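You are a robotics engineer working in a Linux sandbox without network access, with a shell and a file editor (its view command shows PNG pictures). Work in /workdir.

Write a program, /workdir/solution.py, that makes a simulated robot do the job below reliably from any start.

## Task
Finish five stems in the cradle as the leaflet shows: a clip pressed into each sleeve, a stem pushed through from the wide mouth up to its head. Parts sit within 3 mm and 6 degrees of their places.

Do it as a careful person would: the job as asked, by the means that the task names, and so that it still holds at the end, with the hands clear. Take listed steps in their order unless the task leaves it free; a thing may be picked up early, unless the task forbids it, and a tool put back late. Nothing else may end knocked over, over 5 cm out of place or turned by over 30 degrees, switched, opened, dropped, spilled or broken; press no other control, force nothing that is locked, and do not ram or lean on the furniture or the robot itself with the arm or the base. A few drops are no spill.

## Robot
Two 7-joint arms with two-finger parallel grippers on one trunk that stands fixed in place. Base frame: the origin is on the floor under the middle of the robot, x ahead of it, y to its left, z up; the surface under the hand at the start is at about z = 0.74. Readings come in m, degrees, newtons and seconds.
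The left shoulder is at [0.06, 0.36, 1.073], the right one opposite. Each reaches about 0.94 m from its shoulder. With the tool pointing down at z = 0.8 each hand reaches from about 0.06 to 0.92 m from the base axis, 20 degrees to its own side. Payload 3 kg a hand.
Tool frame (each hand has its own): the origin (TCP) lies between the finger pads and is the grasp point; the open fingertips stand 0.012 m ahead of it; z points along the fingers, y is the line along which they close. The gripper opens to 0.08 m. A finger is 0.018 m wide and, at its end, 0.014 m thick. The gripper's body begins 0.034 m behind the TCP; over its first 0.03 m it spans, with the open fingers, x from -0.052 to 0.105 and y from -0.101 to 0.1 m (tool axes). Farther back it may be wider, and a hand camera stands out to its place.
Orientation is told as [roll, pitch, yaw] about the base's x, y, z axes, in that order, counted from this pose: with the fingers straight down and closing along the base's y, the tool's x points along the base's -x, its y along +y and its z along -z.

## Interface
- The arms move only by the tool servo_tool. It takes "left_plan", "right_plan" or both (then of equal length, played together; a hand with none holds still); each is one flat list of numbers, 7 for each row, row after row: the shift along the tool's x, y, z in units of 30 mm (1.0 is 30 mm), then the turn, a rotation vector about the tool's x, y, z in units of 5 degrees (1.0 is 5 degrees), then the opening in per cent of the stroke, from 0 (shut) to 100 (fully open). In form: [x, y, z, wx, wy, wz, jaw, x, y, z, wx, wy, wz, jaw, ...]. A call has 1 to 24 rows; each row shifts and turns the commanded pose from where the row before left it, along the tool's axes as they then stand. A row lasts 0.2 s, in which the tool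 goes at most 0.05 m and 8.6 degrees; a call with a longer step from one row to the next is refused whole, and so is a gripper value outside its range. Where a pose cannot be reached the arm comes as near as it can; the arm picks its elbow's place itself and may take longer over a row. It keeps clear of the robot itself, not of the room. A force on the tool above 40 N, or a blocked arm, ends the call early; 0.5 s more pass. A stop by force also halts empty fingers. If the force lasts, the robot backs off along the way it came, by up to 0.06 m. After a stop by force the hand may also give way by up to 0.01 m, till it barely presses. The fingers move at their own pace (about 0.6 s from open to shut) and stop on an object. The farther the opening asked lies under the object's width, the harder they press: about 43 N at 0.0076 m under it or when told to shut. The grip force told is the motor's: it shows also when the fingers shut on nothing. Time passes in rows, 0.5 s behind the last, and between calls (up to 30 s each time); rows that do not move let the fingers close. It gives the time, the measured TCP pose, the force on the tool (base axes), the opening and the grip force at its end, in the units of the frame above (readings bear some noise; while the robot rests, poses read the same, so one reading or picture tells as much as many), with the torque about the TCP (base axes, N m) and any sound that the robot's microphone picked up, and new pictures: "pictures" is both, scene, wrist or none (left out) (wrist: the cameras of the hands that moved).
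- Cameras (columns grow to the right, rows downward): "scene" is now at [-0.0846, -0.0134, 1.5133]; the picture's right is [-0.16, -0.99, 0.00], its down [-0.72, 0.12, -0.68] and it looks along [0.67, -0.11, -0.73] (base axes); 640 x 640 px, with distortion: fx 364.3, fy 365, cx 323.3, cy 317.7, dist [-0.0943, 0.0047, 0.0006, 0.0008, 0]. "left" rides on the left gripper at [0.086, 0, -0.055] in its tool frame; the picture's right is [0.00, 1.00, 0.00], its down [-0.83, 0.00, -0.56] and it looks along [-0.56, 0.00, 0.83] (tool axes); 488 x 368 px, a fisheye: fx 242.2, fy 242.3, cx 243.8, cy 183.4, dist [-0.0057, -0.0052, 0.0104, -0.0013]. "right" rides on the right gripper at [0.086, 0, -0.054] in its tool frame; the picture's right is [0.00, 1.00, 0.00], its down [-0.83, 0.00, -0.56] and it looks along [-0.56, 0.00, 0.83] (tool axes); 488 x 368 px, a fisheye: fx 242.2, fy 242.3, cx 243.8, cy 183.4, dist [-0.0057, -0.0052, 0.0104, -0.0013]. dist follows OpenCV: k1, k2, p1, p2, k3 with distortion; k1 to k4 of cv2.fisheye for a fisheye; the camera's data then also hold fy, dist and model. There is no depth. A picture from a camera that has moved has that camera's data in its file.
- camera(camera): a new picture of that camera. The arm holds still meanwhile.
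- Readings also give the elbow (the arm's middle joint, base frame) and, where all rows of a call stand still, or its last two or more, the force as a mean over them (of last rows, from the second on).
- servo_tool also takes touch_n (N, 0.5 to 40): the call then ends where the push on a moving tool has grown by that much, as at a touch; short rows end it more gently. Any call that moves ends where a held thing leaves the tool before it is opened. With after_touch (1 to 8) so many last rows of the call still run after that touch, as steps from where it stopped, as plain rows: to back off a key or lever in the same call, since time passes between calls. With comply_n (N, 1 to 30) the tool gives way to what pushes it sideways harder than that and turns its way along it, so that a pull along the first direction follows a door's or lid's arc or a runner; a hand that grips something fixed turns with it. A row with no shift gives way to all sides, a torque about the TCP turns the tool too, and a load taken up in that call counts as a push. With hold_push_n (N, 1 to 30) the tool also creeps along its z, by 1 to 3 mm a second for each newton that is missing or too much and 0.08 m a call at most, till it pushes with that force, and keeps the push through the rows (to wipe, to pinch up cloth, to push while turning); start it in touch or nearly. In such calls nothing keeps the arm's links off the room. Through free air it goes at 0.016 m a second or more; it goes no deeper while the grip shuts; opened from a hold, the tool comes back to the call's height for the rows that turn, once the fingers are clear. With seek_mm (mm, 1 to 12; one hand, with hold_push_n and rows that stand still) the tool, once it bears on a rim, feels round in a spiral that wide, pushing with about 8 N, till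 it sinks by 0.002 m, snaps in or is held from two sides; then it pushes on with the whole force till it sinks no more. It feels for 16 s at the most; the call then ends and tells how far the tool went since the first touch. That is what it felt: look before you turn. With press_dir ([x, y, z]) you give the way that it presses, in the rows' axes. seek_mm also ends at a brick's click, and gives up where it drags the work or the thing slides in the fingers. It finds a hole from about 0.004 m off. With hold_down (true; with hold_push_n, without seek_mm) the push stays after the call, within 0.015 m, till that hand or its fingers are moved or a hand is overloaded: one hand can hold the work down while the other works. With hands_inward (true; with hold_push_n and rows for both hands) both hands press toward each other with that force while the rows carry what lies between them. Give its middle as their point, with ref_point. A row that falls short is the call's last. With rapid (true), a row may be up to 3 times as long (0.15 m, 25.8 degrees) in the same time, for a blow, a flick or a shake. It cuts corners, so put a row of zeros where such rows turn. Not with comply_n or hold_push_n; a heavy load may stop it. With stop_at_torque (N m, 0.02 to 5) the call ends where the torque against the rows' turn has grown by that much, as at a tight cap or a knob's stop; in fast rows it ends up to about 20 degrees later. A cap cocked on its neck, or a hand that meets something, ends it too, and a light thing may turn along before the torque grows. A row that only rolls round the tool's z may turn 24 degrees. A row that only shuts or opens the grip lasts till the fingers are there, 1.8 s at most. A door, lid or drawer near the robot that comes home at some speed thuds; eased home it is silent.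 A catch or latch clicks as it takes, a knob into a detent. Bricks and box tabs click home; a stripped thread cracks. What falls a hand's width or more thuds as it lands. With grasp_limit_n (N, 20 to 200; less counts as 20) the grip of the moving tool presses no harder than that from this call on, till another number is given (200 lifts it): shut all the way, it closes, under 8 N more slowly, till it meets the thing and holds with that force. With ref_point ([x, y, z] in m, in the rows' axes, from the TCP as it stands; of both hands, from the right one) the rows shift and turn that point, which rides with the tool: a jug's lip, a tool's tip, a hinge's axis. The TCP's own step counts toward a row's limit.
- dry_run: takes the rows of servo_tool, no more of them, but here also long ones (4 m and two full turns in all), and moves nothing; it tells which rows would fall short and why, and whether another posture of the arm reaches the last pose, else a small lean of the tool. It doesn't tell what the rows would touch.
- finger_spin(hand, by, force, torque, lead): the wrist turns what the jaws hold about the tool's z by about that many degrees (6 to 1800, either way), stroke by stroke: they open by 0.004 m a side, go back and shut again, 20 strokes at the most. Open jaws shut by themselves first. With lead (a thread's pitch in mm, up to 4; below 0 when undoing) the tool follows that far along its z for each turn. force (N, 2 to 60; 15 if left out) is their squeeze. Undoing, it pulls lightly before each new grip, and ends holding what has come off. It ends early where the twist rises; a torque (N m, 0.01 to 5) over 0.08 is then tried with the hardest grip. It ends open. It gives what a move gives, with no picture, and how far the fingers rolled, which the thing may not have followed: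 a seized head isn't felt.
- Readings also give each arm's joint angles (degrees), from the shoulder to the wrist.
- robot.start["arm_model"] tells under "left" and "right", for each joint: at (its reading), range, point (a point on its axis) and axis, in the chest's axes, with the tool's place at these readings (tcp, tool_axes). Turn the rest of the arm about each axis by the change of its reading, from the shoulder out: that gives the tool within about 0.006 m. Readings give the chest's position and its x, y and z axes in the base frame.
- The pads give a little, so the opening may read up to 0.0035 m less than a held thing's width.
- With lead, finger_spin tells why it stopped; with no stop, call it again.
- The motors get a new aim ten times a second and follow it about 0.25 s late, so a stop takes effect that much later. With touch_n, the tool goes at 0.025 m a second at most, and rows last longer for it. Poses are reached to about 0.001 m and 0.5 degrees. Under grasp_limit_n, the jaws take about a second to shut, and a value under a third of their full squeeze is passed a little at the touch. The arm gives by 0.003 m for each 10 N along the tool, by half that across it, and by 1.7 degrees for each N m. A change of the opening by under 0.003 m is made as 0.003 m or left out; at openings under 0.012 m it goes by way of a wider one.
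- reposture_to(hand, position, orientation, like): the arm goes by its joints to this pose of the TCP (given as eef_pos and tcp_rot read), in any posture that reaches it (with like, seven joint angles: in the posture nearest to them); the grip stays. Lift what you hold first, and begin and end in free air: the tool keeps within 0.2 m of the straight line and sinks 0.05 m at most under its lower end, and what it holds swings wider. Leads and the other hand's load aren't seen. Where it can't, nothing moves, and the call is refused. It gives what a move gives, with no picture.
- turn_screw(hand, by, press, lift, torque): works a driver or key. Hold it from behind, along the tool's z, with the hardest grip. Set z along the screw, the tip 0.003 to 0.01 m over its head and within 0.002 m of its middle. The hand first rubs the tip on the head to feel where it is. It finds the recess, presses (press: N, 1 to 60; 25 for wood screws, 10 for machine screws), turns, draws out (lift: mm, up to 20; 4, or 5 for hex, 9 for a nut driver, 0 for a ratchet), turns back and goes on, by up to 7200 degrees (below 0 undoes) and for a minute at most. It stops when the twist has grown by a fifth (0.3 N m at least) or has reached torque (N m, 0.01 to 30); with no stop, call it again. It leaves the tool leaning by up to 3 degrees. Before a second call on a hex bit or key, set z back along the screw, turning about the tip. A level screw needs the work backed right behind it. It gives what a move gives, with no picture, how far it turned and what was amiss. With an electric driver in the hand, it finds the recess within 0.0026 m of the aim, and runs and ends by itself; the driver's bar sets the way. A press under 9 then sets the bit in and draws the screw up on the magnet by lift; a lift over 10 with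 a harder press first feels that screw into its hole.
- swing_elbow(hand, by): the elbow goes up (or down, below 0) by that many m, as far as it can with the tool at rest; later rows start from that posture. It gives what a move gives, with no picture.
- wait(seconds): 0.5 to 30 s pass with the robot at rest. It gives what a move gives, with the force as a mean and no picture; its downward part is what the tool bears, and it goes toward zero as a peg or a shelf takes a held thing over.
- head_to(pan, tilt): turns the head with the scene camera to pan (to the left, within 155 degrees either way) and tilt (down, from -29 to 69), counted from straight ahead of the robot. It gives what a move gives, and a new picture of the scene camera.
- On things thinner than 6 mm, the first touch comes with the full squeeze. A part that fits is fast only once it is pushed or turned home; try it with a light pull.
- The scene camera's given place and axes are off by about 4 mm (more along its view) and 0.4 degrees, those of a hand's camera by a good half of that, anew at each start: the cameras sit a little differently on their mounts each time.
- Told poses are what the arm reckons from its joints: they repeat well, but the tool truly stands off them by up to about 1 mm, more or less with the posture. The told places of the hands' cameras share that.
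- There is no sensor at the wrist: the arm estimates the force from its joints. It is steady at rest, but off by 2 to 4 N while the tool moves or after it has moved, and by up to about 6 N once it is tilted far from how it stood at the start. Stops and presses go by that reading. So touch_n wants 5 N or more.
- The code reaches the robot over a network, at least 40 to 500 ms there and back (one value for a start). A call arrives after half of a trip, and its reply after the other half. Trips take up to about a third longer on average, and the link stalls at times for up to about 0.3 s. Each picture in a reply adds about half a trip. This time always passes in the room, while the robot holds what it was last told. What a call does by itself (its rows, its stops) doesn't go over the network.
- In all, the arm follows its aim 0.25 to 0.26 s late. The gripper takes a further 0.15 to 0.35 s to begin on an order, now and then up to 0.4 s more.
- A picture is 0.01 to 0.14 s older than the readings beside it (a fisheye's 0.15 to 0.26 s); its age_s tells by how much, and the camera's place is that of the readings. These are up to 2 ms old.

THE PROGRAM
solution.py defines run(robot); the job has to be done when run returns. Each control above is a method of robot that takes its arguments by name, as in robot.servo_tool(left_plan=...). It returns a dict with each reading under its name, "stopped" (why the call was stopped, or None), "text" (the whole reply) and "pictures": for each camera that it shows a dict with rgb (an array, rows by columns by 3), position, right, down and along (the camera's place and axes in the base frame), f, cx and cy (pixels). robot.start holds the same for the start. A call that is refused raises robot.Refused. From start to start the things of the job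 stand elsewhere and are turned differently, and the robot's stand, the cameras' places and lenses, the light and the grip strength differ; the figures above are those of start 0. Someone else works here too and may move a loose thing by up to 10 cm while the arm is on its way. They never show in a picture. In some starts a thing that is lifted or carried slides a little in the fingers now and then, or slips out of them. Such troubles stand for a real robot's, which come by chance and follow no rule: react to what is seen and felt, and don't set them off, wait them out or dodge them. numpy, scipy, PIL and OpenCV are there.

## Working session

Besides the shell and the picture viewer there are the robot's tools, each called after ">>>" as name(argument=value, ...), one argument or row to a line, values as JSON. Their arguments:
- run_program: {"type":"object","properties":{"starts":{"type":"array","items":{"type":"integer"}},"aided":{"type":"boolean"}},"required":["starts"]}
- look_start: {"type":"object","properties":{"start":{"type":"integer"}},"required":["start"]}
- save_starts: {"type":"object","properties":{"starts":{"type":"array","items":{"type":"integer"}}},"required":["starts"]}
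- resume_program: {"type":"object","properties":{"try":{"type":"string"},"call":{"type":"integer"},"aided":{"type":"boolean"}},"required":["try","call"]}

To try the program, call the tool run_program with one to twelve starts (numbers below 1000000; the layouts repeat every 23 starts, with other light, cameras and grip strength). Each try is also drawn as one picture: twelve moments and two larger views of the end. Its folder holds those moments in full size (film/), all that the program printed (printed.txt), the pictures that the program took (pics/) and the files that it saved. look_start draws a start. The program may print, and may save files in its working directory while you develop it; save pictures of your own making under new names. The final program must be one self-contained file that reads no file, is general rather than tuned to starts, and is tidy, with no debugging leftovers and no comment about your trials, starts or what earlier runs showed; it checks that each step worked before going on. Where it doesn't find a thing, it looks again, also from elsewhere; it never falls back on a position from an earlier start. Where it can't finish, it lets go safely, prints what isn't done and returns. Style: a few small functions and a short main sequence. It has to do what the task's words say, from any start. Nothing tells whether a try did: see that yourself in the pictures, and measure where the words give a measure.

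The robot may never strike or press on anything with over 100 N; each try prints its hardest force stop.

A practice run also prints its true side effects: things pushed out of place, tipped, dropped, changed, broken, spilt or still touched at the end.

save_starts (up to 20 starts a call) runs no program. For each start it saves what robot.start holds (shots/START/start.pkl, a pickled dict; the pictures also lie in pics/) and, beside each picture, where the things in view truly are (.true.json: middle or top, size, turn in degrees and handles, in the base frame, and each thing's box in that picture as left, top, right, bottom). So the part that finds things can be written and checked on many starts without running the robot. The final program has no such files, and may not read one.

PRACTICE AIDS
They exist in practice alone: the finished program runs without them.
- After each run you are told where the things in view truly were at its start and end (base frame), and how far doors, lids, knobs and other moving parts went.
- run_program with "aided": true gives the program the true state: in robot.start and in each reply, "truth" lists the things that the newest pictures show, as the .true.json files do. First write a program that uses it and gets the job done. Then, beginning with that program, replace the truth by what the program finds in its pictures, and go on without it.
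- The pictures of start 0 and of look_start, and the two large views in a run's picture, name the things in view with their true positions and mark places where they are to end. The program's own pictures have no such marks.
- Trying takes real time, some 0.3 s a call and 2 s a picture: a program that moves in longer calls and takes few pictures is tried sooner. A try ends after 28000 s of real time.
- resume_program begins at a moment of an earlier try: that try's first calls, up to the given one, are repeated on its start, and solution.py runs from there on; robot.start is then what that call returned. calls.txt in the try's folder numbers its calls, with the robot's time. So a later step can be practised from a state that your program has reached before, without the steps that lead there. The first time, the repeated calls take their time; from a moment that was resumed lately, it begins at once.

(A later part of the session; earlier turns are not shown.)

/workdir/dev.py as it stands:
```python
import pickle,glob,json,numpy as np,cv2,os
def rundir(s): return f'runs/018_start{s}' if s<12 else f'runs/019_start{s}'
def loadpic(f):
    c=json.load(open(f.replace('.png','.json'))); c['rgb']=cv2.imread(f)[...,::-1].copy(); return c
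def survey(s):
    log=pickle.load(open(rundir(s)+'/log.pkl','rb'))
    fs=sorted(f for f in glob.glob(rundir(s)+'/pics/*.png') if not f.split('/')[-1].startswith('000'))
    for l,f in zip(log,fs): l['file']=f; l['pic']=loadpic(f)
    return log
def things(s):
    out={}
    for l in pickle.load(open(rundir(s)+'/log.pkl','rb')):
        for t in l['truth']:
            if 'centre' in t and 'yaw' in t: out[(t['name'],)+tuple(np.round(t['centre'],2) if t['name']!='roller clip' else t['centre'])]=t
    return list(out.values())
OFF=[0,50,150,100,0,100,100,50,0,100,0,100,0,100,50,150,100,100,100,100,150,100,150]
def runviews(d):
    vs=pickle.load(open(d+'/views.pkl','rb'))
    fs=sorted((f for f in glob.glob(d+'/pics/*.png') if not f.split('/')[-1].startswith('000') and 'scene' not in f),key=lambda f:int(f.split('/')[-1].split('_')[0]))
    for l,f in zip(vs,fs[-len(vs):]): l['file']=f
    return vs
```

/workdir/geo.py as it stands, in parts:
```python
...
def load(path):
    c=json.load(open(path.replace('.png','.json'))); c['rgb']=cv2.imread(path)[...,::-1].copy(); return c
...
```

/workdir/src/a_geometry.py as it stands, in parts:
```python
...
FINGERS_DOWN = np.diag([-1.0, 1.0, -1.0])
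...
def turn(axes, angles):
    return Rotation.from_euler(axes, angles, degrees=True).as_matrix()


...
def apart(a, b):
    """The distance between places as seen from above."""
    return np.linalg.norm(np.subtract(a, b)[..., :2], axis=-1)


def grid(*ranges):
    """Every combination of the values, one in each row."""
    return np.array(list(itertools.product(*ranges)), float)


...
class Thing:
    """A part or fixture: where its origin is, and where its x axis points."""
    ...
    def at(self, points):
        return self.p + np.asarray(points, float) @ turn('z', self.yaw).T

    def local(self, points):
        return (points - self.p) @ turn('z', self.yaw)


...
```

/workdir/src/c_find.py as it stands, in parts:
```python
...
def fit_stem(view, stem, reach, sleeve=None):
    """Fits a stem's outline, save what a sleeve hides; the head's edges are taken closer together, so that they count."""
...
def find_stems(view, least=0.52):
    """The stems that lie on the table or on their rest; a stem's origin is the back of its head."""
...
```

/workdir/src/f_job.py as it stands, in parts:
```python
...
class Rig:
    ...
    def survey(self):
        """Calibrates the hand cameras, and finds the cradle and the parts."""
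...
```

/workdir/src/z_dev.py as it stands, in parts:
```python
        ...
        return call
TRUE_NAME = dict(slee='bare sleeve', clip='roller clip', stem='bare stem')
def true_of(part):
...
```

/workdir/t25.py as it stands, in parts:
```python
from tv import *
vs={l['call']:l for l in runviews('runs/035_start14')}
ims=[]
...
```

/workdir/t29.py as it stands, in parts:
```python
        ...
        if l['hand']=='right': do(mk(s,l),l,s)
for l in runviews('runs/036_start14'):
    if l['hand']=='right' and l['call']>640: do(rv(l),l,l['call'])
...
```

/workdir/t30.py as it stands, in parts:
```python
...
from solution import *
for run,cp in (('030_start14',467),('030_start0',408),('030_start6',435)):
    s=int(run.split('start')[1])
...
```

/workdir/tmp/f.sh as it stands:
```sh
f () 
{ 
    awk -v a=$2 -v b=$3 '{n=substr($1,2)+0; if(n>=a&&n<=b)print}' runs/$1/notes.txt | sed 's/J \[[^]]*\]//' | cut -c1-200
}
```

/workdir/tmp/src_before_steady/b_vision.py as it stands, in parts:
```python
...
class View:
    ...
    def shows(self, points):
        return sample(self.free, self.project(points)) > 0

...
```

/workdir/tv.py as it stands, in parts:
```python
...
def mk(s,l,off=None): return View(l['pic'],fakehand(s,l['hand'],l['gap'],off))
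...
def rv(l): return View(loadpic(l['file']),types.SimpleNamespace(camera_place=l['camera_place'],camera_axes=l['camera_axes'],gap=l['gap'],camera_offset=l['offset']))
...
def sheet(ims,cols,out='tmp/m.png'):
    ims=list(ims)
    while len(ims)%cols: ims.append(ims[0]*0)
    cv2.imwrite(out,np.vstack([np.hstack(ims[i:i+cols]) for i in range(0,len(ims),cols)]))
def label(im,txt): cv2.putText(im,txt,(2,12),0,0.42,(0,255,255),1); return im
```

```bash
cd /workdir && cat > t35.py <<'EOF'
from tv import *
import re
for run in ['039_start14','041_start10','041_start2','041_start4','041_start7','037_start14','038_start14']:
    last=None
    for x in open(f'runs/{run}/notes.txt'):
        m=re.match(r'\[(\d+)\] ([lr]) (\d+) \[([^]]*)\] \[([^]]*)\] F \[([^]]*)\] gap (\S+) J \[([^]]*)\](.*)',x)
        if not m: continue
        J=np.array(m[8].split(),float); p=np.array(m[4].split(),float); r=np.array(m[5].split(),float)
        if J[3]<46:
            side=1 if m[2]=='l' else -1
            along=(turn('xyz',r)@FINGERS_DOWN)[:,2]; w=p-207*along-np.array([60,360*side,1073])
            span=np.hypot(w@along,np.linalg.norm(np.cross(w,along))-88)
            key=(m[2],int(J[3])//3,bool(m[9].count('stopped')))
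            if key!=last: print(run,m[1],m[2],m[3],p,r,'J',J.astype(int),'span %.0f'%span,m[9].strip()[:45])
            last=key
vs=runviews('runs/041_start10')
for l in vs:
    if l['call'] in (549,552,530,527,594):
        print(l['call'],[ (t['name'],t.get('now')) for t in l['truth'] if 'tip' in t['name'] or 'now' in t])
EOF
python t35.py | cut -c1-200; python - <<'EOF'
import json,glob
for f in glob.glob('/workdir/shots/10/*.true.json')+glob.glob('/workdir/shots/10/pics/*.true.json'):
    d=json.load(open(f)); d=d if isinstance(d,list) else d.get('things',d)
    for t in d:
        if 'tip' in t['name']: print(f[-20:],t)
EOF
```

```text
039_start14 525 r 11 [ 803.  -273.5  875.1] [ -0.4  20.1 -45.2] J [ 18  70 -38  43  49  92  36] span 710 
039_start14 542 r 10 [ 804.3 -239.6  870.4] [ -0.3  20.  -45.2] J [ 19  71 -36  40  48  92  40] span 712 
039_start14 560 l 23 [799.4 -78.6 829.5] [  0.   20.1 165.1] J [  18   78   33   40  -46   51 -149] span 713 
039_start14 581 r 3 [857.7 -82.7 782.7] [-12.6 -19.5  94.8] J [ 20  77  -6  42  29  48 -91] span 712 {'touch_n': 7}
039_start14 583 r 9 [859.2 -69.2 784.8] [-12.6 -19.5  94.8] J [ 20  80  -6  35  28  50 -88] span 717 {'touch_n': 7} stopped in row 9 (right hand):
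039_start14 584 r 1 [857.8 -69.3 784.7] [-12.6 -19.5  94.8] J [ 20  79  -6  37  28  49 -89] span 715 
039_start14 636 r 9 [816.  -65.  785.3] [-2.1 -6.8 91.3] J [ 15  75  13  41  -7  60 -70] span 714 {'touch_n': 7}
041_start10 8 r 24 [ 777.5 -106.8  890.3] [ 0.  19.9 80.8] J [ 22  64   4  43 -20  85 -53] span 711 
041_start10 31 l 24 [802.2 135.2 831.7] [  0.2  20.1 -90.2] J [ 21  69   0  43 -19  76 -63] span 712 
041_start10 40 l 10 [811.1 -66.7 817.2] [ -0.1  25.2 179.5] J [  26   76   14   40  -35   45 -133] span 713 
041_start10 43 l 1 [811.3 -65.9 796. ] [ -0.1  25.2 179.6] J [  26   80   13   36  -34   45 -134] span 716 {'touch_n': 6}
041_start10 45 l 1 [810.9 -67.2 787. ] [ -0.1  25.2 179.6] J [  27   84   13   31  -34   47 -135] span 718 {'touch_n': 6}
041_start10 47 l 2 [810.2 -67.1 806.2] [ -0.2  25.3 179.6] J [  26   78   13   38  -35   45 -133] span 714 
041_start10 130 r 24 [624.5 197.1 827.8] [ -0.1  20.1 134.9] J [ 45  69   9  45 -30  70 -75] span 709 
041_start10 188 r 2 [861.5 -66.7 803.5] [ -0.1  20.1 179.7] J [  12   76   22   42  -36   47 -145] span 711 
041_start10 189 r 2 [862.2 -65.6 802.6] [ -0.1  20.1 179.6] J [  12   77   22   41  -36   47 -145] span 712 
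041_start10 195 r 2 [862.3 -65.5 798.2] [ -0.4  20.8 179.5] J [  12   78   22   42  -36   46 -144] span 711 ['heard: snap']
041_start10 196 r 5 [862.1 -65.6 799. ] [ -0.1  20.1 179.6] J [  12   78   22   41  -36   47 -145] span 713 
041_start10 198 r 2 [861.8 -65.5 819.7] [ -0.1  20.1 179.6] J [  11   74   22   44  -36   48 -144] span 710 
041_start10 299 l 1 [886.7  82.7 778. ] [ -9.2  29.4 156.2] J [   6   84   32   40  -56   36 -160] span 711 {'touch_n': 6}
041_start10 301 l 1 [887.6  82.1 769.8] [ -9.2  29.4 156.2] J [   7   86   32   36  -55   36 -161] span 714 {'touch_n': 6}
041_start10 302 l 2 [888.1  82.2 767.8] [ -9.2  29.4 156.2] J [   7   87   32   35  -55   36 -162] span 715 
041_start10 419 r 10 [ 797.8 -412.   872.8] [  0.   20.2 -45.5] J [-13  64  12  45   2  87  39] span 710 
041_start10 444 r 11 [ 821.5 -349.8  885.3] [  0.3  10.3 -15.4] J [ -7  64  16  44 -11  83  19] span 711 
041_start10 546 l 24 [ 801.5 -119.   819.3] [ -0.1  30.1 150.2] J [  28   77   11   42  -18   32 -169] span 713 
041_start10 553 l 8 [861.8 -51.6 815.4] [ -0.3  49.7 165.1] J [  30   82  -10   41  -25   10 -139] span 713 
041_start10 558 l 1 [859.6 -53.8 801.5] [ -0.2  49.8 165.2] J [  30   86  -10   37  -24   11 -139] span 716 {'touch_n': 6}
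041_start10 559 l 3 [859.8 -54.2 800.1] [  0.   49.9 165.3] J [  30   87  -10   35  -24   12 -140] span 717 
041_start10 590 l 2 [861.3 -52.8 822.7] [ -0.2  49.8 165.2] J [  30   81  -10   42  -26   10 -139] span 711 
041_start10 591 l 7 [ 802.9 -117.5  823.6] [  0.2  29.8 150.3] J [  27   77   14   41  -21   33 -169] span 713 
041_start10 599 l 2 [862.8 -50.8 824.4] [ -0.2  49.8 165.3] J [  28   81   -6   42  -32   11 -136] span 711 
041_start10 600 l 2 [860.7 -53.4 821.1] [ -0.2  49.8 165.3] J [  28   81   -6   41  -32   11 -135] span 711 
041_start10 601 l 2 [860.  -54.  820.9] [ -0.2  49.8 165.3] J [  29   81   -6   42  -32   11 -135] span 711 
041_start10 602 l 1 [859.7 -53.9 810.2] [ -0.1  49.7 165.4] J [  28   83   -6   39  -32   12 -136] span 714 {'touch_n': 6}
041_start10 603 l 1 [860.2 -53.  803.4] [ -0.1  49.8 165.4] J [  28   86   -6   36  -31   12 -136] span 715 {'touch_n': 6}
041_start10 604 l 2 [862.7 -50.6 805.4] [ -0.2  49.8 165.3] J [  28   86   -5   35  -31   12 -138] span 716 
041_start10 640 l 2 [864.  -45.9 821.9] [ -0.4  49.8 165.4] J [  28   81   -6   42  -33   11 -135] span 711 
041_start10 641 l 7 [ 808.1 -109.3  827.4] [ -0.3  29.8 150.4] J [  24   77   18   41  -26   34 -167] span 712 
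041_start10 642 l 2 [ 808.1 -109.3  827.4] [ -0.3  29.8 150.4] J [  24   77   18   42  -27   34 -167] span 712 
041_start10 648 l 8 [867.  -41.8 823.4] [ -0.7  49.7 165.4] J [  26   81   -2   41  -38   12 -134] span 711 
041_start10 649 l 2 [866.6 -42.6 830.6] [ -0.6  49.8 165.5] J [  26   79   -3   43  -38   12 -133] span 709 
041_start10 651 l 2 [860.5 -53.2 823.7] [ -0.6  49.8 165.5] J [  27   80   -4   41  -38   12 -132] span 711 
041_start10 653 l 1 [859.3 -53.8 810.9] [ -0.6  49.9 165.5] J [  27   83   -4   38  -38   12 -132] span 713 {'touch_n': 6}
041_start10 654 l 1 [859.7 -53.1 802.5] [ -0.6  49.8 165.5] J [  27   86   -3   35  -37   13 -134] span 715 {'touch_n': 6}
041_start10 657 l 3 [860.3 -54.8 799.9] [ -0.5  49.9 165.5] J [  27   88   -2   31  -36   15 -136] span 717 
041_start10 690 l 2 [864.1 -47.8 821.8] [ -0.9  49.8 165.5] J [  27   81   -3   40  -38   13 -133] span 712 
041_start10 725 l 24 [ 812.3 -102.1  831.2] [ -0.6  29.8 150.9] J [  24   76   16   42  -25   34 -167] span 712 
041_start10 733 l 2 [870.9 -34.4 840. ] [ -0.8  49.8 165.6] J [  26   77   -5   45  -35   11 -135] span 708 
041_start10 734 l 2 [862.7 -48.7 832.7] [ -0.9  49.8 165.6] J [  28   78   -6   44  -35   11 -133] span 708 
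041_start10 737 l 1 [860.  -53.8 811.6] [ -0.8  49.8 165.6] J [  28   83   -6   38  -34   12 -133] span 714 {'touch_n': 6}
041_start10 740 l 1 [859.5 -54.5 803. ] [ -0.8  49.8 165.6] J [  28   86   -6   35  -34   13 -134] span 716 {'touch_n': 6}
041_start10 773 l 2 [860.9 -53.3 822.4] [ -0.8  49.8 165.6] J [  28   81   -6   41  -35   12 -133] span 711 
041_start10 774 l 7 [ 813.6 -101.7  835.1] [ -0.4  29.8 151. ] J [  24   76   18   42  -28   35 -167] span 712 
041_start10 782 l 2 [871.8 -33.3 848. ] [ -0.7  49.9 165.8] J [  25   76   -2   45  -40   12 -133] span 706 
041_start10 783 l 2 [863.5 -48.8 836.6] [ -0.7  49.9 165.8] J [  26   78   -3   44  -40   12 -131] span 708 
041_start10 786 l 1 [859.9 -53.5 810.7] [ -0.7  49.9 165.8] J [  27   84   -3   38  -39   13 -131] span 714 {'touch_n': 6}
041_start10 788 l 1 [859.8 -53.3 802.3] [ -0.6  49.9 165.8] J [  27   86   -2   34  -38   14 -133] span 716 {'touch_n': 6}
041_start10 791 l 3 [860.4 -54.2 800.3] [ -0.6  50.  165.8] J [  27   88   -2   31  -38   15 -134] span 717 
041_start10 808 l 2 [860.5 -54.2 820.8] [ -0.7  49.9 165.8] J [  27   81   -3   40  -40   13 -131] span 712 
041_start10 809 l 7 [ 814.1 -101.2  837.7] [ -0.2  29.8 151.4] J [  22   76   21   42  -31   35 -165] span 712 
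041_start10 817 l 2 [872.1 -33.6 852.4] [ -0.6  49.9 165.9] J [  24   76    1   45  -44   13 -131] span 705 
041_start10 818 l 2 [864.3 -48.9 839.4] [ -0.7  49.9 165.9] J [  25   78    0   43  -44   13 -130] span 708 
041_start10 821 l 1 [859.8 -53.4 811.4] [ -0.7  49.9 165.9] J [  26   83    0   37  -43   14 -130] span 713 {'touch_n': 6}
041_start10 823 l 1 [859.7 -53.7 802.6] [ -0.6  49.9 166. ] J [  26   86    0   34  -42   15 -131] span 716 {'touch_n': 6}
041_start10 825 l 3 [860.5 -54.7 799.9] [ -0.5  50.  166. ] J [  26   89    1   29  -40   16 -134] span 718 
041_start10 839 l 2 [861.2 -54.8 821. ] [ -0.7  50.  165.9] J [  26   82    0   38  -44   14 -130] span 713 
041_start2 5 r 15 [ 829.9 -208.4  889.2] [-0.2 20.  90. ] J [ 14  66   6  41 -25  80 -68] span 713 
041_start2 21 l 9 [813.4 108.2 889.5] [  -0.1   19.8 -104.9] J [ 20  67   8  39 -28  78 -75] span 714 
041_start4 5 r 15 [ 829.1 -208.4  889.6] [-0.2 20.  90. ] J [ 13  65   6  42 -25  80 -68] span 713 
041_start4 34 l 2 [846.1 252.6 765.5] [  0.2   0.  -13.3] J [ 9 75 -3 43  3 62 -6] span 712 {'touch_n': 6}
041_start4 35 l 1 [845.8 252.7 756.8] [  0.2   0.  -13.3] J [ 9 76 -3 41  3 62 -6] span 713 {'touch_n': 6}
041_start4 37 l 3 [846.3 252.3 781.2] [  0.2   0.  -13.3] J [ 9 72 -3 45  3 63 -6] span 711 
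041_start4 107 l 24 [715.5  39.3 815.6] [  0.3  35.2 -87. ] J [ 29  73  12  39 -38  92 -45] span 714 
041_start7 8 r 24 [ 777.8 -107.1  889.5] [ 0.  19.9 80.5] J [ 22  64   3  43 -20  85 -53] span 712 
041_start7 35 l 2 [760.1 347.2 769.2] [-0.2 35.1 46.8] J [-5 74  0 43 23 91 36] span 712 {'touch_n': 6}
041_start7 36 l 1 [760.3 347.3 759.7] [-0.2 35.1 46.8] J [-6 76  0 41 23 91 36] span 714 {'touch_n': 6}
041_start7 38 l 3 [760.4 347.1 784.6] [-0.2 35.1 46.9] J [-5 72  0 44 23 91 36] span 710 
041_start7 40 l 9 [858.  -19.5 817.7] [  0.2  34.9 179.8] J [  22   79   11   39  -41   35 -131] span 713 
041_start7 43 l 1 [857.9 -19.8 796.4] [  0.1  35.2 179.8] J [  23   84   10   33  -40   36 -132] span 717 {'touch_n': 6}
041_start7 44 l 2 [858.5 -18.5 796. ] [  0.1  35.2 179.8] J [  23   84   11   32  -40   36 -132] span 717 
041_start7 45 l 1 [859.4 -15.5 791.2] [   0.2   34.7 -179.8] J [  24   86   10   28  -38   37 -134] span 718 {'touch_n': 6} stopped in row 1 (left hand): 
041_start7 46 l 1 [859.4 -15.5 791.1] [   0.2   34.7 -179.8] J [  24   86   10   28  -38   37 -134] span 718 
041_start7 47 l 2 [859.9 -15.4 811. ] [   0.2   34.7 -179.8] J [  22   80   10   37  -40   36 -131] span 715 
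041_start7 86 r 11 [855.3 -19.  816.4] [   0.1   25.2 -180. ] J [  16   76   19   42  -39   44 -139] span 711 
041_start7 89 r 2 [859.7 -18.4 816.3] [  0.1  25.2 180. ] J [  17   79   20   36  -38   46 -141] span 716 
041_start7 90 r 2 [860.7 -18.2 816.5] [   0.1   25.2 -180. ] J [  18   80   20   34  -38   46 -141] span 717 
041_start7 91 r 2 [862.2 -18.6 816.5] [  0.   25.2 180. ] J [  18   82   20   32  -37   48 -142] span 718 
041_start7 92 r 1 [860.8 -17.5 802.1] [ -0.4  25.1 179.9] J [  20   86   17   26  -34   48 -144] span 719 {'touch_n': 6} stopped in row 1 (right hand):
041_start7 93 r 1 [860.8 -17.6 802. ] [ -0.4  25.1 179.9] J [  20   86   18   26  -34   48 -144] span 719 
041_start7 94 r 2 [860.6 -17.6 821.1] [ -0.3  25.1 179.9] J [  16   79   22   36  -40   47 -141] span 716 
041_start7 115 l 23 [858.3 -18.3 815.2] [ -0.5  35.  179.7] J [  20   80   16   37  -48   37 -129] span 714 
041_start7 119 l 1 [859.5 -18.6 806.8] [ -0.6  35.  179.7] J [  21   84   16   32  -46   38 -131] span 717 {'touch_n': 6} stopped in row 1 (left hand): 
041_start7 120 l 1 [859.4 -18.7 806.7] [ -0.6  34.9 179.7] J [  21   84   16   32  -46   38 -131] span 717 
041_start7 121 l 2 [858.5 -18.8 826.5] [ -0.6  35.  179.7] J [  20   78   16   39  -48   38 -129] span 713 
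041_start7 138 l 17 [858.4 -18.7 816. ] [   0.1   35.1 -180. ] J [  21   80   15   38  -46   36 -129] span 713 
041_start7 141 l 1 [859.1 -18.4 807.3] [   0.1   35.1 -179.9] J [  21   82   15   35  -46   37 -130] span 716 {'touch_n': 6} stopped in row 1 (left hand): 
041_start7 142 l 1 [858.1 -18.7 807. ] [   0.1   35.  -179.9] J [  21   81   15   36  -46   37 -130] span 715 
041_start7 143 l 2 [858.8 -19.2 827.7] [   0.1   35.1 -179.9] J [  20   78   15   40  -46   37 -129] span 712 
037_start14 486 l 23 [799.1 -79.3 829.6] [  0.2  19.9 165.4] J [  19   78   34   39  -46   52 -149] span 713 
037_start14 522 r 3 [857.6 -82.5 783.4] [-12.7 -19.2  95.5] J [ 24  78 -16  41  40  50 -94] span 712 {'touch_n': 7}
037_start14 525 r 9 [858.1 -68.1 784.5] [-12.6 -19.   95.4] J [ 24  81 -16  34  39  52 -91] span 717 {'touch_n': 7}
037_start14 572 r 9 [816.4 -67.1 781.2] [  0.1 -19.9  91. ] J [ 28  77 -25  43  49  64 -91] span 710 {'touch_n': 7}
037_start14 764 l 9 [817.8 118.4 880.9] [  -0.1   19.7 -105. ] J [ 20  68   6  40 -26  77 -76] span 714 
038_start14 471 r 4 [ 809.2 -102.7  915.2] [  0.1 -20.  -79.6] J [ 37  80 -59  25  38  89  96] span 719 ['right hand out of reach, approached as far 
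038_start14 472 r 2 [ 813.8 -111.5  878.7] [  0.2 -20.  -80.1] J [ 35  78 -44  30  24  82  98] span 719 
038_start14 519 r 13 [ 811.2 -105.7  910.6] [  0.1 -19.8 -79.8] J [ 34  76 -44  27  22  86  98] span 719 ['right hand out of reach, approached as far 
038_start14 520 r 2 [ 814.1 -110.8  880. ] [  0.2 -19.9 -79.8] J [ 34  77 -41  30  21  82  98] span 719 
038_start14 567 r 13 [ 810.6 -105.2  916.3] [  0.3 -20.1 -79.9] J [ 32  77 -38  22  17  88  99] span 719 ['right hand out of reach, approached as far 
038_start14 568 r 2 [ 814.6 -111.4  879.7] [  0.3 -20.2 -79.9] J [ 32  78 -38  26  17  84  99] span 719 
527 []
530 []
552 []
```

```bash
cd /workdir && . tmp/f.sh; f 041_start10 546 607 | grep -v '##' | cut -c1-135 | awk 'NR<26 || NR>38'
```

```text
[546] l 24 [ 801.5 -119.   819.3] [ -0.1  30.1 150.2] F [-1.4  0.8 -0.2] gap 80.0    
[547] l 2 [ 801.5 -119.   819.3] [ -0.1  30.1 150.3] F [-1.5  0.8 -0.1] gap 80.0    
[549] l 8 [ 734.  -142.8  816.4] [   0.    50.1 -179.8] F [-0.4  1.2 -0.2] gap 80.0    
[550] l 1 [ 734.  -142.6  808.5] [  -0.1   50.  -179.8] F [-0.1  0.5  1.5] gap 80.0  {'touch_n': 8}  
[551] l 2 [ 733.9 -142.7  808.6] [  -0.1   50.  -179.8] F [-0.2  0.6  1.3] gap 80.0    
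[553] l 8 [861.8 -51.6 815.4] [ -0.3  49.7 165.1] F [-0.1  0.1  0.3] gap 0.0    
[554] l 2 [861.5 -52.3 814.5] [ -0.2  49.8 165.2] F [-0.1  0.3  0.2] gap 0.0    
[555] l 2 [860.3 -53.8 815.3] [ -0.2  49.8 165.2] F [0.7 0.5 0.8] gap 0.0    
[556] l 1 [860.3 -53.5 811.3] [ -0.1  49.8 165.2] F [ 0.5  1.4 -0.1] gap 0.0  {'touch_n': 6}  
[557] l 2 [860.1 -54.6 810.8] [ -0.2  49.8 165.2] F [ 0.5  1.2 -0.2] gap 0.0    
[558] l 1 [859.6 -53.8 801.5] [ -0.2  49.8 165.2] F [-0.6  1.1  1.3] gap 0.0  {'touch_n': 6}  
[559] l 3 [859.8 -54.2 800.1] [  0.   49.9 165.3] F [-1.2  1.4  4.5] gap 0.0    
[560] r 9 [ 827.5 -317.7  778.9] [ -8.4 -19.6  92.7] F [-1.9 -0.5  1. ] gap 10.9    
[561] r 2 [ 827.7 -317.5  777.9] [ -8.4 -19.6  92.7] F [-0.9 -0.3  1.9] gap 10.9    
[562] r 2 [ 831.7 -316.2  778.2] [ -8.3 -19.2  92.6] F [-0.6 -0.2  1.6] gap 10.9    
[563] r 2 [ 832.1 -315.   779.4] [ -8.3 -19.2  92.6] F [-0.4  0.4  0.8] gap 10.9    
[564] r 18 [ 861.8 -309.9  780.7] [ -8.3 -19.2  92.6] F [-1.   2.   0.7] gap 10.9  {'touch_n': 7}  
[565] r 2 [ 860.4 -309.6  781.8] [ -8.3 -19.2  92.6] F [-0.7  1.8  1.7] gap 10.9    
[566] r 2 [ 861.  -308.5  782. ] [ -8.3 -19.2  92.6] F [0.  0.7 1.2] gap 10.9    
[567] r 24 [ 861.4 -303.4  782.1] [ -8.3 -19.2  92.6] F [-2.4 -1.4  1. ] gap 10.9  {'touch_n': 7} stopped in row 7 (right hand): the fo
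[568] r 3 [ 862.7 -306.6  780.3] [ -8.3 -19.2  92.6] F [-2.1  0.8  0.4] gap 10.9    
[569] r 24 [ 862.8 -303.5  780.5] [ -8.3 -19.2  92.6] F [-2.  -0.2  1.2] gap 10.9  {'touch_n': 7} stopped in row 5 (right hand): the fo
[570] r 3 [ 862.6 -307.1  783.6] [ -8.3 -19.2  92.6] F [-0.9  0.1 -0.3] gap 10.9    
[571] r 24 [ 863.5 -303.4  783.4] [ -8.3 -19.2  92.6] F [-1.  -2.4  0.8] gap 10.9  {'touch_n': 7} stopped in row 6 (right hand): the fo
[572] r 3 [ 859.  -306.9  779.4] [ -8.3 -19.2  92.6] F [-1.6  0.6  1.3] gap 10.9    
[586] r 3 [ 856.3 -306.7  783.4] [ -8.5 -19.3  92.3] F [-0.9 -0.2  0.1] gap 10.9    
[587] r 24 [ 856.6 -302.2  783.8] [ -8.5 -19.3  92.1] F [-0.2 -1.4  0.6] gap 10.9  {'touch_n': 7} stopped in row 7 (right hand): the fo
[588] r 3 [ 860.5 -305.3  780.8] [ -8.5 -19.3  92.3] F [-1.8  0.2  0.5] gap 10.9    
[589] r 6 [ 859.1 -344.3  782.7] [ -8.5 -19.3  92.3] F [-1.9 -0.8  0.7] gap 10.9    
[590] l 2 [861.3 -52.8 822.7] [ -0.2  49.8 165.2] F [ 0.3  1.4 -0.1] gap 0.0    
[591] l 7 [ 802.9 -117.5  823.6] [  0.2  29.8 150.3] F [0.6 0.3 0.2] gap 80.0    
[592] l 2 [ 803.3 -117.2  824. ] [  0.2  29.9 150.4] F [0.6 0.2 0.2] gap 80.0    
[594] l 8 [ 735.5 -141.8  820.3] [   0.1   50.  -179.4] F [-0.1  1.4  0.7] gap 80.0    
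[595] l 1 [ 736.  -141.6  813.3] [  -0.1   50.  -179.5] F [-0.9  1.1  0.9] gap 80.0  {'touch_n': 8}  
[596] l 2 [ 735.9 -141.7  813.2] [  -0.1   50.  -179.6] F [-0.7  1.3  0.9] gap 80.0    
[598] l 8 [863.3 -49.9 820.6] [ -0.2  49.8 165.3] F [-0.4  2.1 -0.3] gap 0.0    
[599] l 2 [862.8 -50.8 824.4] [ -0.2  49.8 165.3] F [-0.1  1.2 -0.4] gap 0.0    
[600] l 2 [860.7 -53.4 821.1] [ -0.2  49.8 165.3] F [0.6 1.2 2.2] gap 0.0    
[601] l 2 [860.  -54.  820.9] [ -0.2  49.8 165.3] F [0.4 1.5 1.5] gap 0.0    
[602] l 1 [859.7 -53.9 810.2] [ -0.1  49.7 165.4] F [-0.5  0.9  0.3] gap 0.0  {'touch_n': 6}  
[603] l 1 [860.2 -53.  803.4] [ -0.1  49.8 165.4] F [-1.4  0.7  0.5] gap 0.0  {'touch_n': 6}  
[604] l 2 [862.7 -50.6 805.4] [ -0.2  49.8 165.3] F [-2.1 -0.1 -0.5] gap 0.0    
[605] l 2 [860.9 -53.2 803.7] [ -0.1  49.9 165.3] F [-0.7  1.1  0.4] gap 0.0    
[606] l 2 [859.8 -54.1 802.2] [ -0.1  49.8 165.3] F [0.  1.3 0.7] gap 0.0    
[607] l 3 [860.1 -54.3 800.2] [ -0.1  49.9 165.3] F [-0.6 -0.3  3.9] gap 0.0    
```

```bash
cd /workdir && cat > t36.py <<'EOF'
from tv import *
vs={l['call']:l for l in runviews('runs/041_start10')}
print(sorted(c for c in vs if 490<c<600))
ims=[]
for c in sorted(c for c in vs if 490<c<600)[:9]+[886,889,892]:
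    if c in vs: ims.append(label(loadpic(vs[c]['file'])['rgb'][...,::-1].copy(),str(c)))
sheet(ims,3)
print([t for t in vs[552]['truth'] if 'stem' not in t['name'] and 'sleeve' not in t['name'] and 'clip' not in t['name']][:3])
EOF
python t36.py
```

```text
[495, 499, 512, 515, 527, 530, 548, 552, 593, 597]
[{'name': 'tied white cord', 'centre': [0.839, -0.403, 0.758], 'corners': [[0.804, -0.45, 0.741], [0.804, -0.45, 0.741], [0.861, -0.347, 0.775], [0.861, -0.347, 0.775]], 'top_z': 0.775}]
```

View /workdir/tmp/m.png

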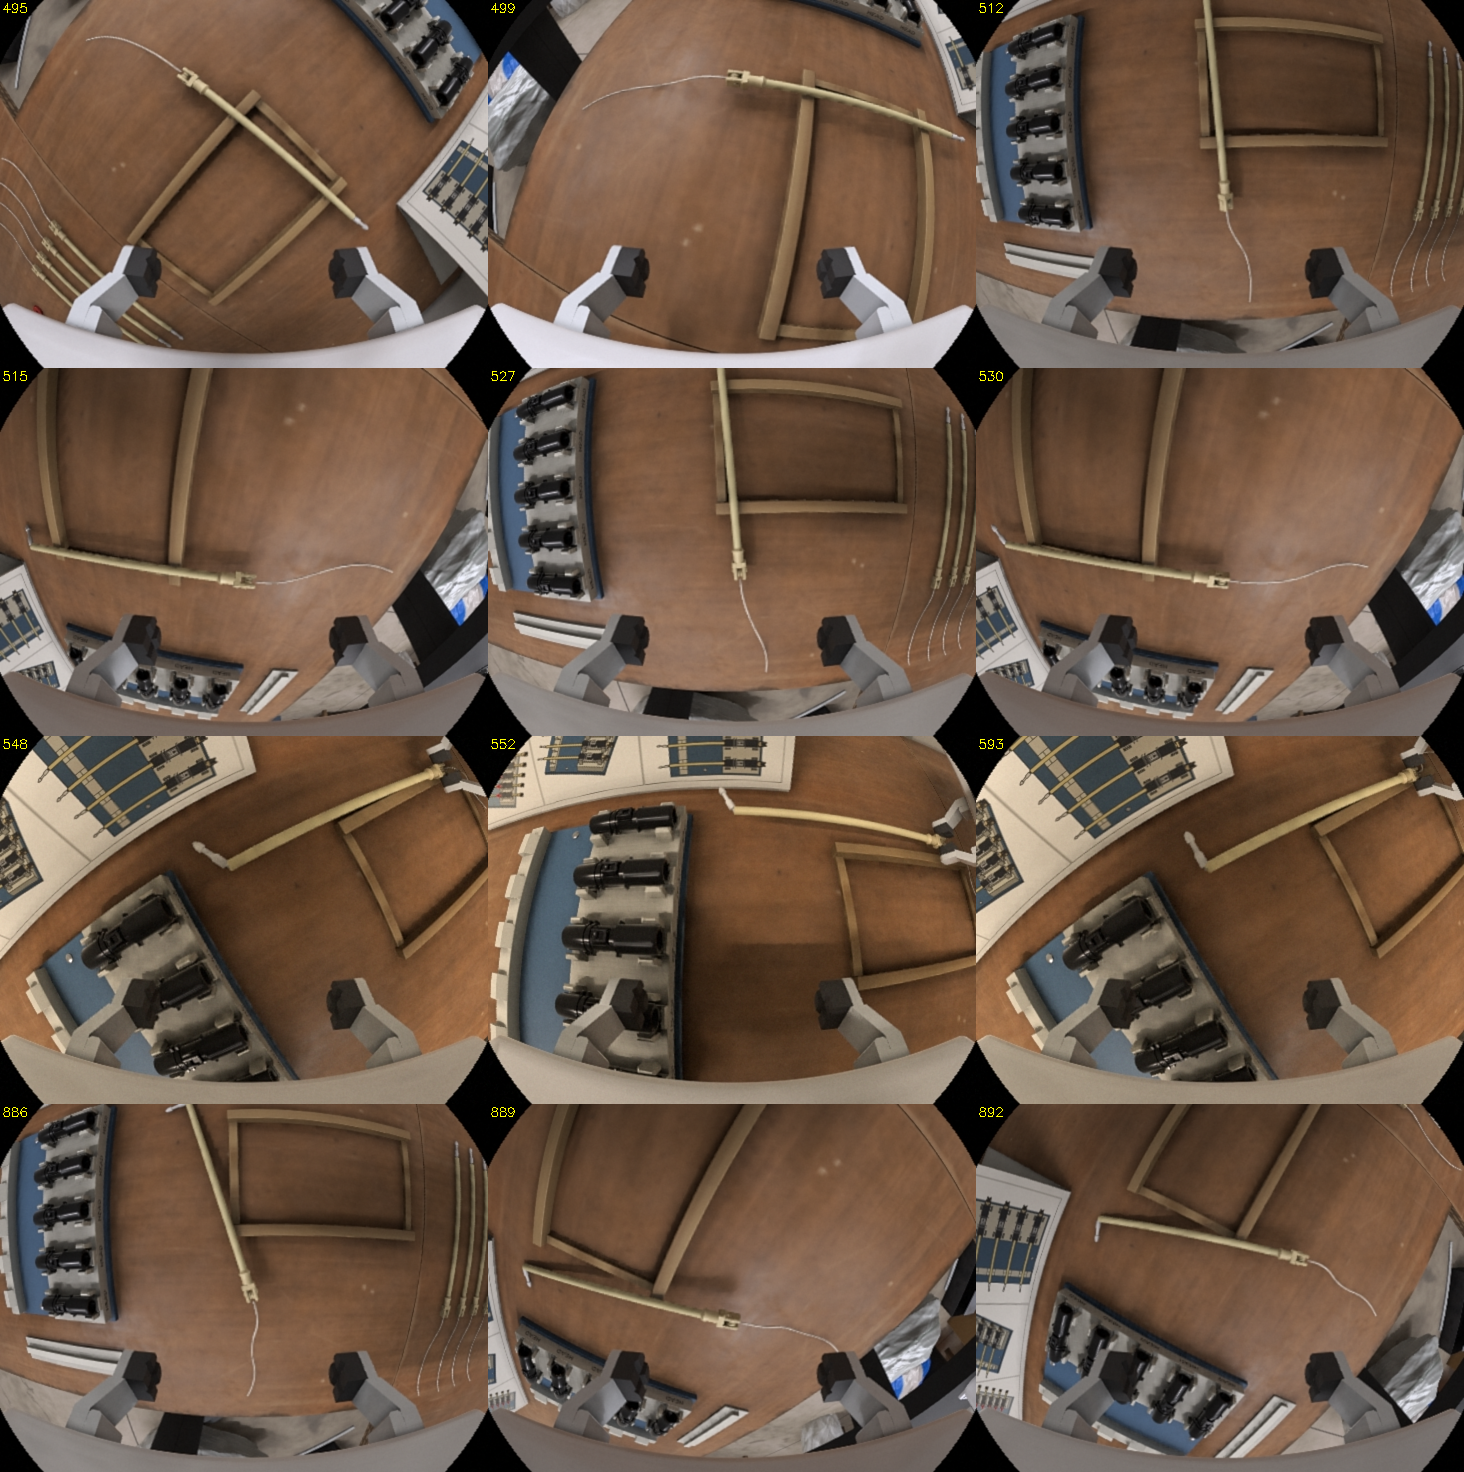

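```bash
cd /workdir && cat > t37.py <<'EOF'
from tv import *
import sys
meas={'g':lambda c:-c[...,1],'g+gr':lambda c:-(2*c[...,1]-c[...,0]),'g+2gr':lambda c:-(3*c[...,1]-2*c[...,0]),'g+gr+gb':lambda c:-(2.5*c[...,1]-1.2*c[...,0]-0.3*c[...,2]),'chr':lambda c:-(0.5*c[...,1]+2*(c[...,1]-c[...,0])+0.5*(c[...,1]-c[...,2]))}
res={k:[] for k in meas}; n=0
for run in ['041_start10','039_start14','037_start14','036_start14','035_start14','030_start0','030_start6','030_start14']:
    for l in runviews('runs/'+run):
        if l['tag']!='stem' or 'file' not in l: continue
        v=rv(l)
        for t in l['truth']:
            if t['name']!='bare stem' or t['tilt']>1 or t['centre'][2]>0.757: continue
            st=Thing('stem',np.array(t['centre'])*1000,t['yaw']); st.p=st.at([-101.5,0,0])
            if apart(st.at([40,0,0]),v.place)>150 or not v.shows(st.at(grid((-5,20,60),[0],[0]))).all(): continue
            n+=1
            if n%2: continue
            for k,f in meas.items():
                v.unlike_stem=f(v.colour).astype(np.float32)
                a=fit_stem(v,st,[2,3,1]); b=fit_stem(v,fit_stem(v,a,[16,0,0]),[2,2,1])
                res[k].append((st.local(b.p)[0],b.score))
for k,r in res.items():
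    r=np.array(r); print(k,len(r),'bad',(abs(r[:,0])>3).sum(),'median',np.median(r[:,0]).round(2),'sd',r[abs(r[:,0])<3,0].std().round(2),'score',np.percentile(r[:,1],[2,10,50]).round(2).tolist())
v=rv({l['call']:l for l in runviews('runs/041_start10')}[499]); st=Thing('stem',np.array([785.,-255,755]),5); st.p=st.at([-101.5,0,0])
for k,f in meas.items():
    v.unlike_stem=f(v.colour).astype(np.float32); a=fit_stem(v,st,[2,3,1]); print(k,[round(fit_stem(v,replace(a,p=a.at([d,0,0])),[0,0.5,0]).score,2) for d in range(-12,16,2)])
EOF
python t37.py
```

```text
g 83 bad 1 median 0.23 sd 0.94 score [0.41, 0.48, 0.64]
g+gr 83 bad 0 median 0.23 sd 0.92 score [0.5, 0.55, 0.72]
g+2gr 83 bad 0 median 0.23 sd 0.92 score [0.57, 0.61, 0.78]
g+gr+gb 83 bad 0 median 0.23 sd 0.91 score [0.52, 0.56, 0.72]
chr 83 bad 0 median 0.4 sd 0.88 score [0.46, 0.48, 0.6]
g [np.float32(0.17), np.float32(0.18), np.float32(0.21), np.float32(0.25), np.float32(0.26), np.float32(0.3), np.float32(0.36), np.float32(0.33), np.float32(0.32), np.float32(0.28), np.float32(0.25), np.float32(0.33), np.float32(0.3), np.float32(0.25)]
g+gr [np.float32(0.2), np.float32(0.22), np.float32(0.26), np.float32(0.29), np.float32(0.31), np.float32(0.36), np.float32(0.44), np.float32(0.4), np.float32(0.39), np.float32(0.35), np.float32(0.31), np.float32(0.39), np.float32(0.36), np.float32(0.29)]
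g+2gr [np.float32(0.23), np.float32(0.25), np.float32(0.29), np.float32(0.33), np.float32(0.35), np.float32(0.41), np.float32(0.51), np.float32(0.46), np.float32(0.45), np.float32(0.4), np.float32(0.37), np.float32(0.44), np.float32(0.4), np.float32(0.33)]
g+gr+gb [np.float32(0.2), np.float32(0.23), np.float32(0.26), np.float32(0.3), np.float32(0.32), np.float32(0.37), np.float32(0.46), np.float32(0.41), np.float32(0.4), np.float32(0.35), np.float32(0.32), np.float32(0.4), np.float32(0.35), np.float32(0.29)]
chr [np.float32(0.18), np.float32(0.2), np.float32(0.23), np.float32(0.26), np.float32(0.28), np.float32(0.32), np.float32(0.4), np.float32(0.37), np.float32(0.34), np.float32(0.31), np.float32(0.29), np.float32(0.34), np.float32(0.31), np.float32(0.26)]
```

```bash
cd /workdir && cat > t38.py <<'EOF'
from tv import *
import sys
from multiprocessing import Pool
meas={'g':lambda c:-c[...,1],'new':lambda c:-c[...,1]-np.minimum(c[...,1]-c[...,0],0)}
def one(s):
    out={k:([],[],0) for k in meas}
    for k,f in meas.items():
        tp,fp,found=[],[],set()
        tr=[Thing('stem',np.array(t['centre'])*1000,t['yaw']) for t in things(s) if t['name']=='bare stem']
        for l in survey(s):
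            if l['hand']!='right': continue
            v=mk(s,l); v.unlike_stem=f(v.colour).astype(np.float32)
            for st in find_stems(v,0.4):
                d=[apart(t.p,st.at([101.5,0,0])) for t in tr]
                if min(d)<5: tp.append(st.score); found.add((int(np.argmin(d)),st.score>(0.52 if k=='g' else 0.56)))
                else: fp.append((round(float(st.score),2),round(min(d))))
        out[k]=(tp,fp,sum(b for a,b in found))
    return out
with Pool(2) as p: R=p.map(one,range(23))
for k in meas:
    tp=np.concatenate([r[k][0] for r in R]); fp=sorted([x for r in R for x in r[k][1]],reverse=True)
    print(k,len(tp),np.percentile(tp,[1,5,25,50]).round(2).tolist(),'found',[r[k][2] for r in R],'fp',len(fp),fp[:14])
EOF
time python t38.py
```

```text
g 317 [0.43, 0.48, 0.59, 0.63] found [np.int64(4), np.int64(5), np.int64(5), np.int64(5), np.int64(5), np.int64(5), np.int64(5), np.int64(5), np.int64(5), np.int64(5), np.int64(4), np.int64(5), np.int64(5), np.int64(5), np.int64(5), np.int64(5), np.int64(5), np.int64(5), np.int64(5), np.int64(5), np.int64(5), np.int64(5), np.int64(5)] fp 36 [(0.65, 6), (0.63, 5), (0.61, 5), (0.59, 11), (0.58, 5), (0.57, 10), (0.56, 11), (0.54, 7), (0.53, 53), (0.52, 12), (0.52, 5), (0.51, 320), (0.48, 56), (0.48, 12)]
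new 335 [0.45, 0.54, 0.67, 0.71] found [np.int64(4), np.int64(5), np.int64(5), np.int64(5), np.int64(5), np.int64(5), np.int64(5), np.int64(5), np.int64(5), np.int64(5), np.int64(5), np.int64(5), np.int64(5), np.int64(5), np.int64(5), np.int64(5), np.int64(5), np.int64(5), np.int64(5), np.int64(5), np.int64(5), np.int64(5), np.int64(5)] fp 33 [(0.73, 6), (0.71, 5), (0.7, 5), (0.69, 5), (0.67, 11), (0.67, 5), (0.64, 10), (0.63, 58), (0.59, 12), (0.56, 320), (0.54, 12), (0.52, 56), (0.52, 11), (0.5, 274)]
real	0m49.944s
user	1m36.179s
sys	0m1.632s
```

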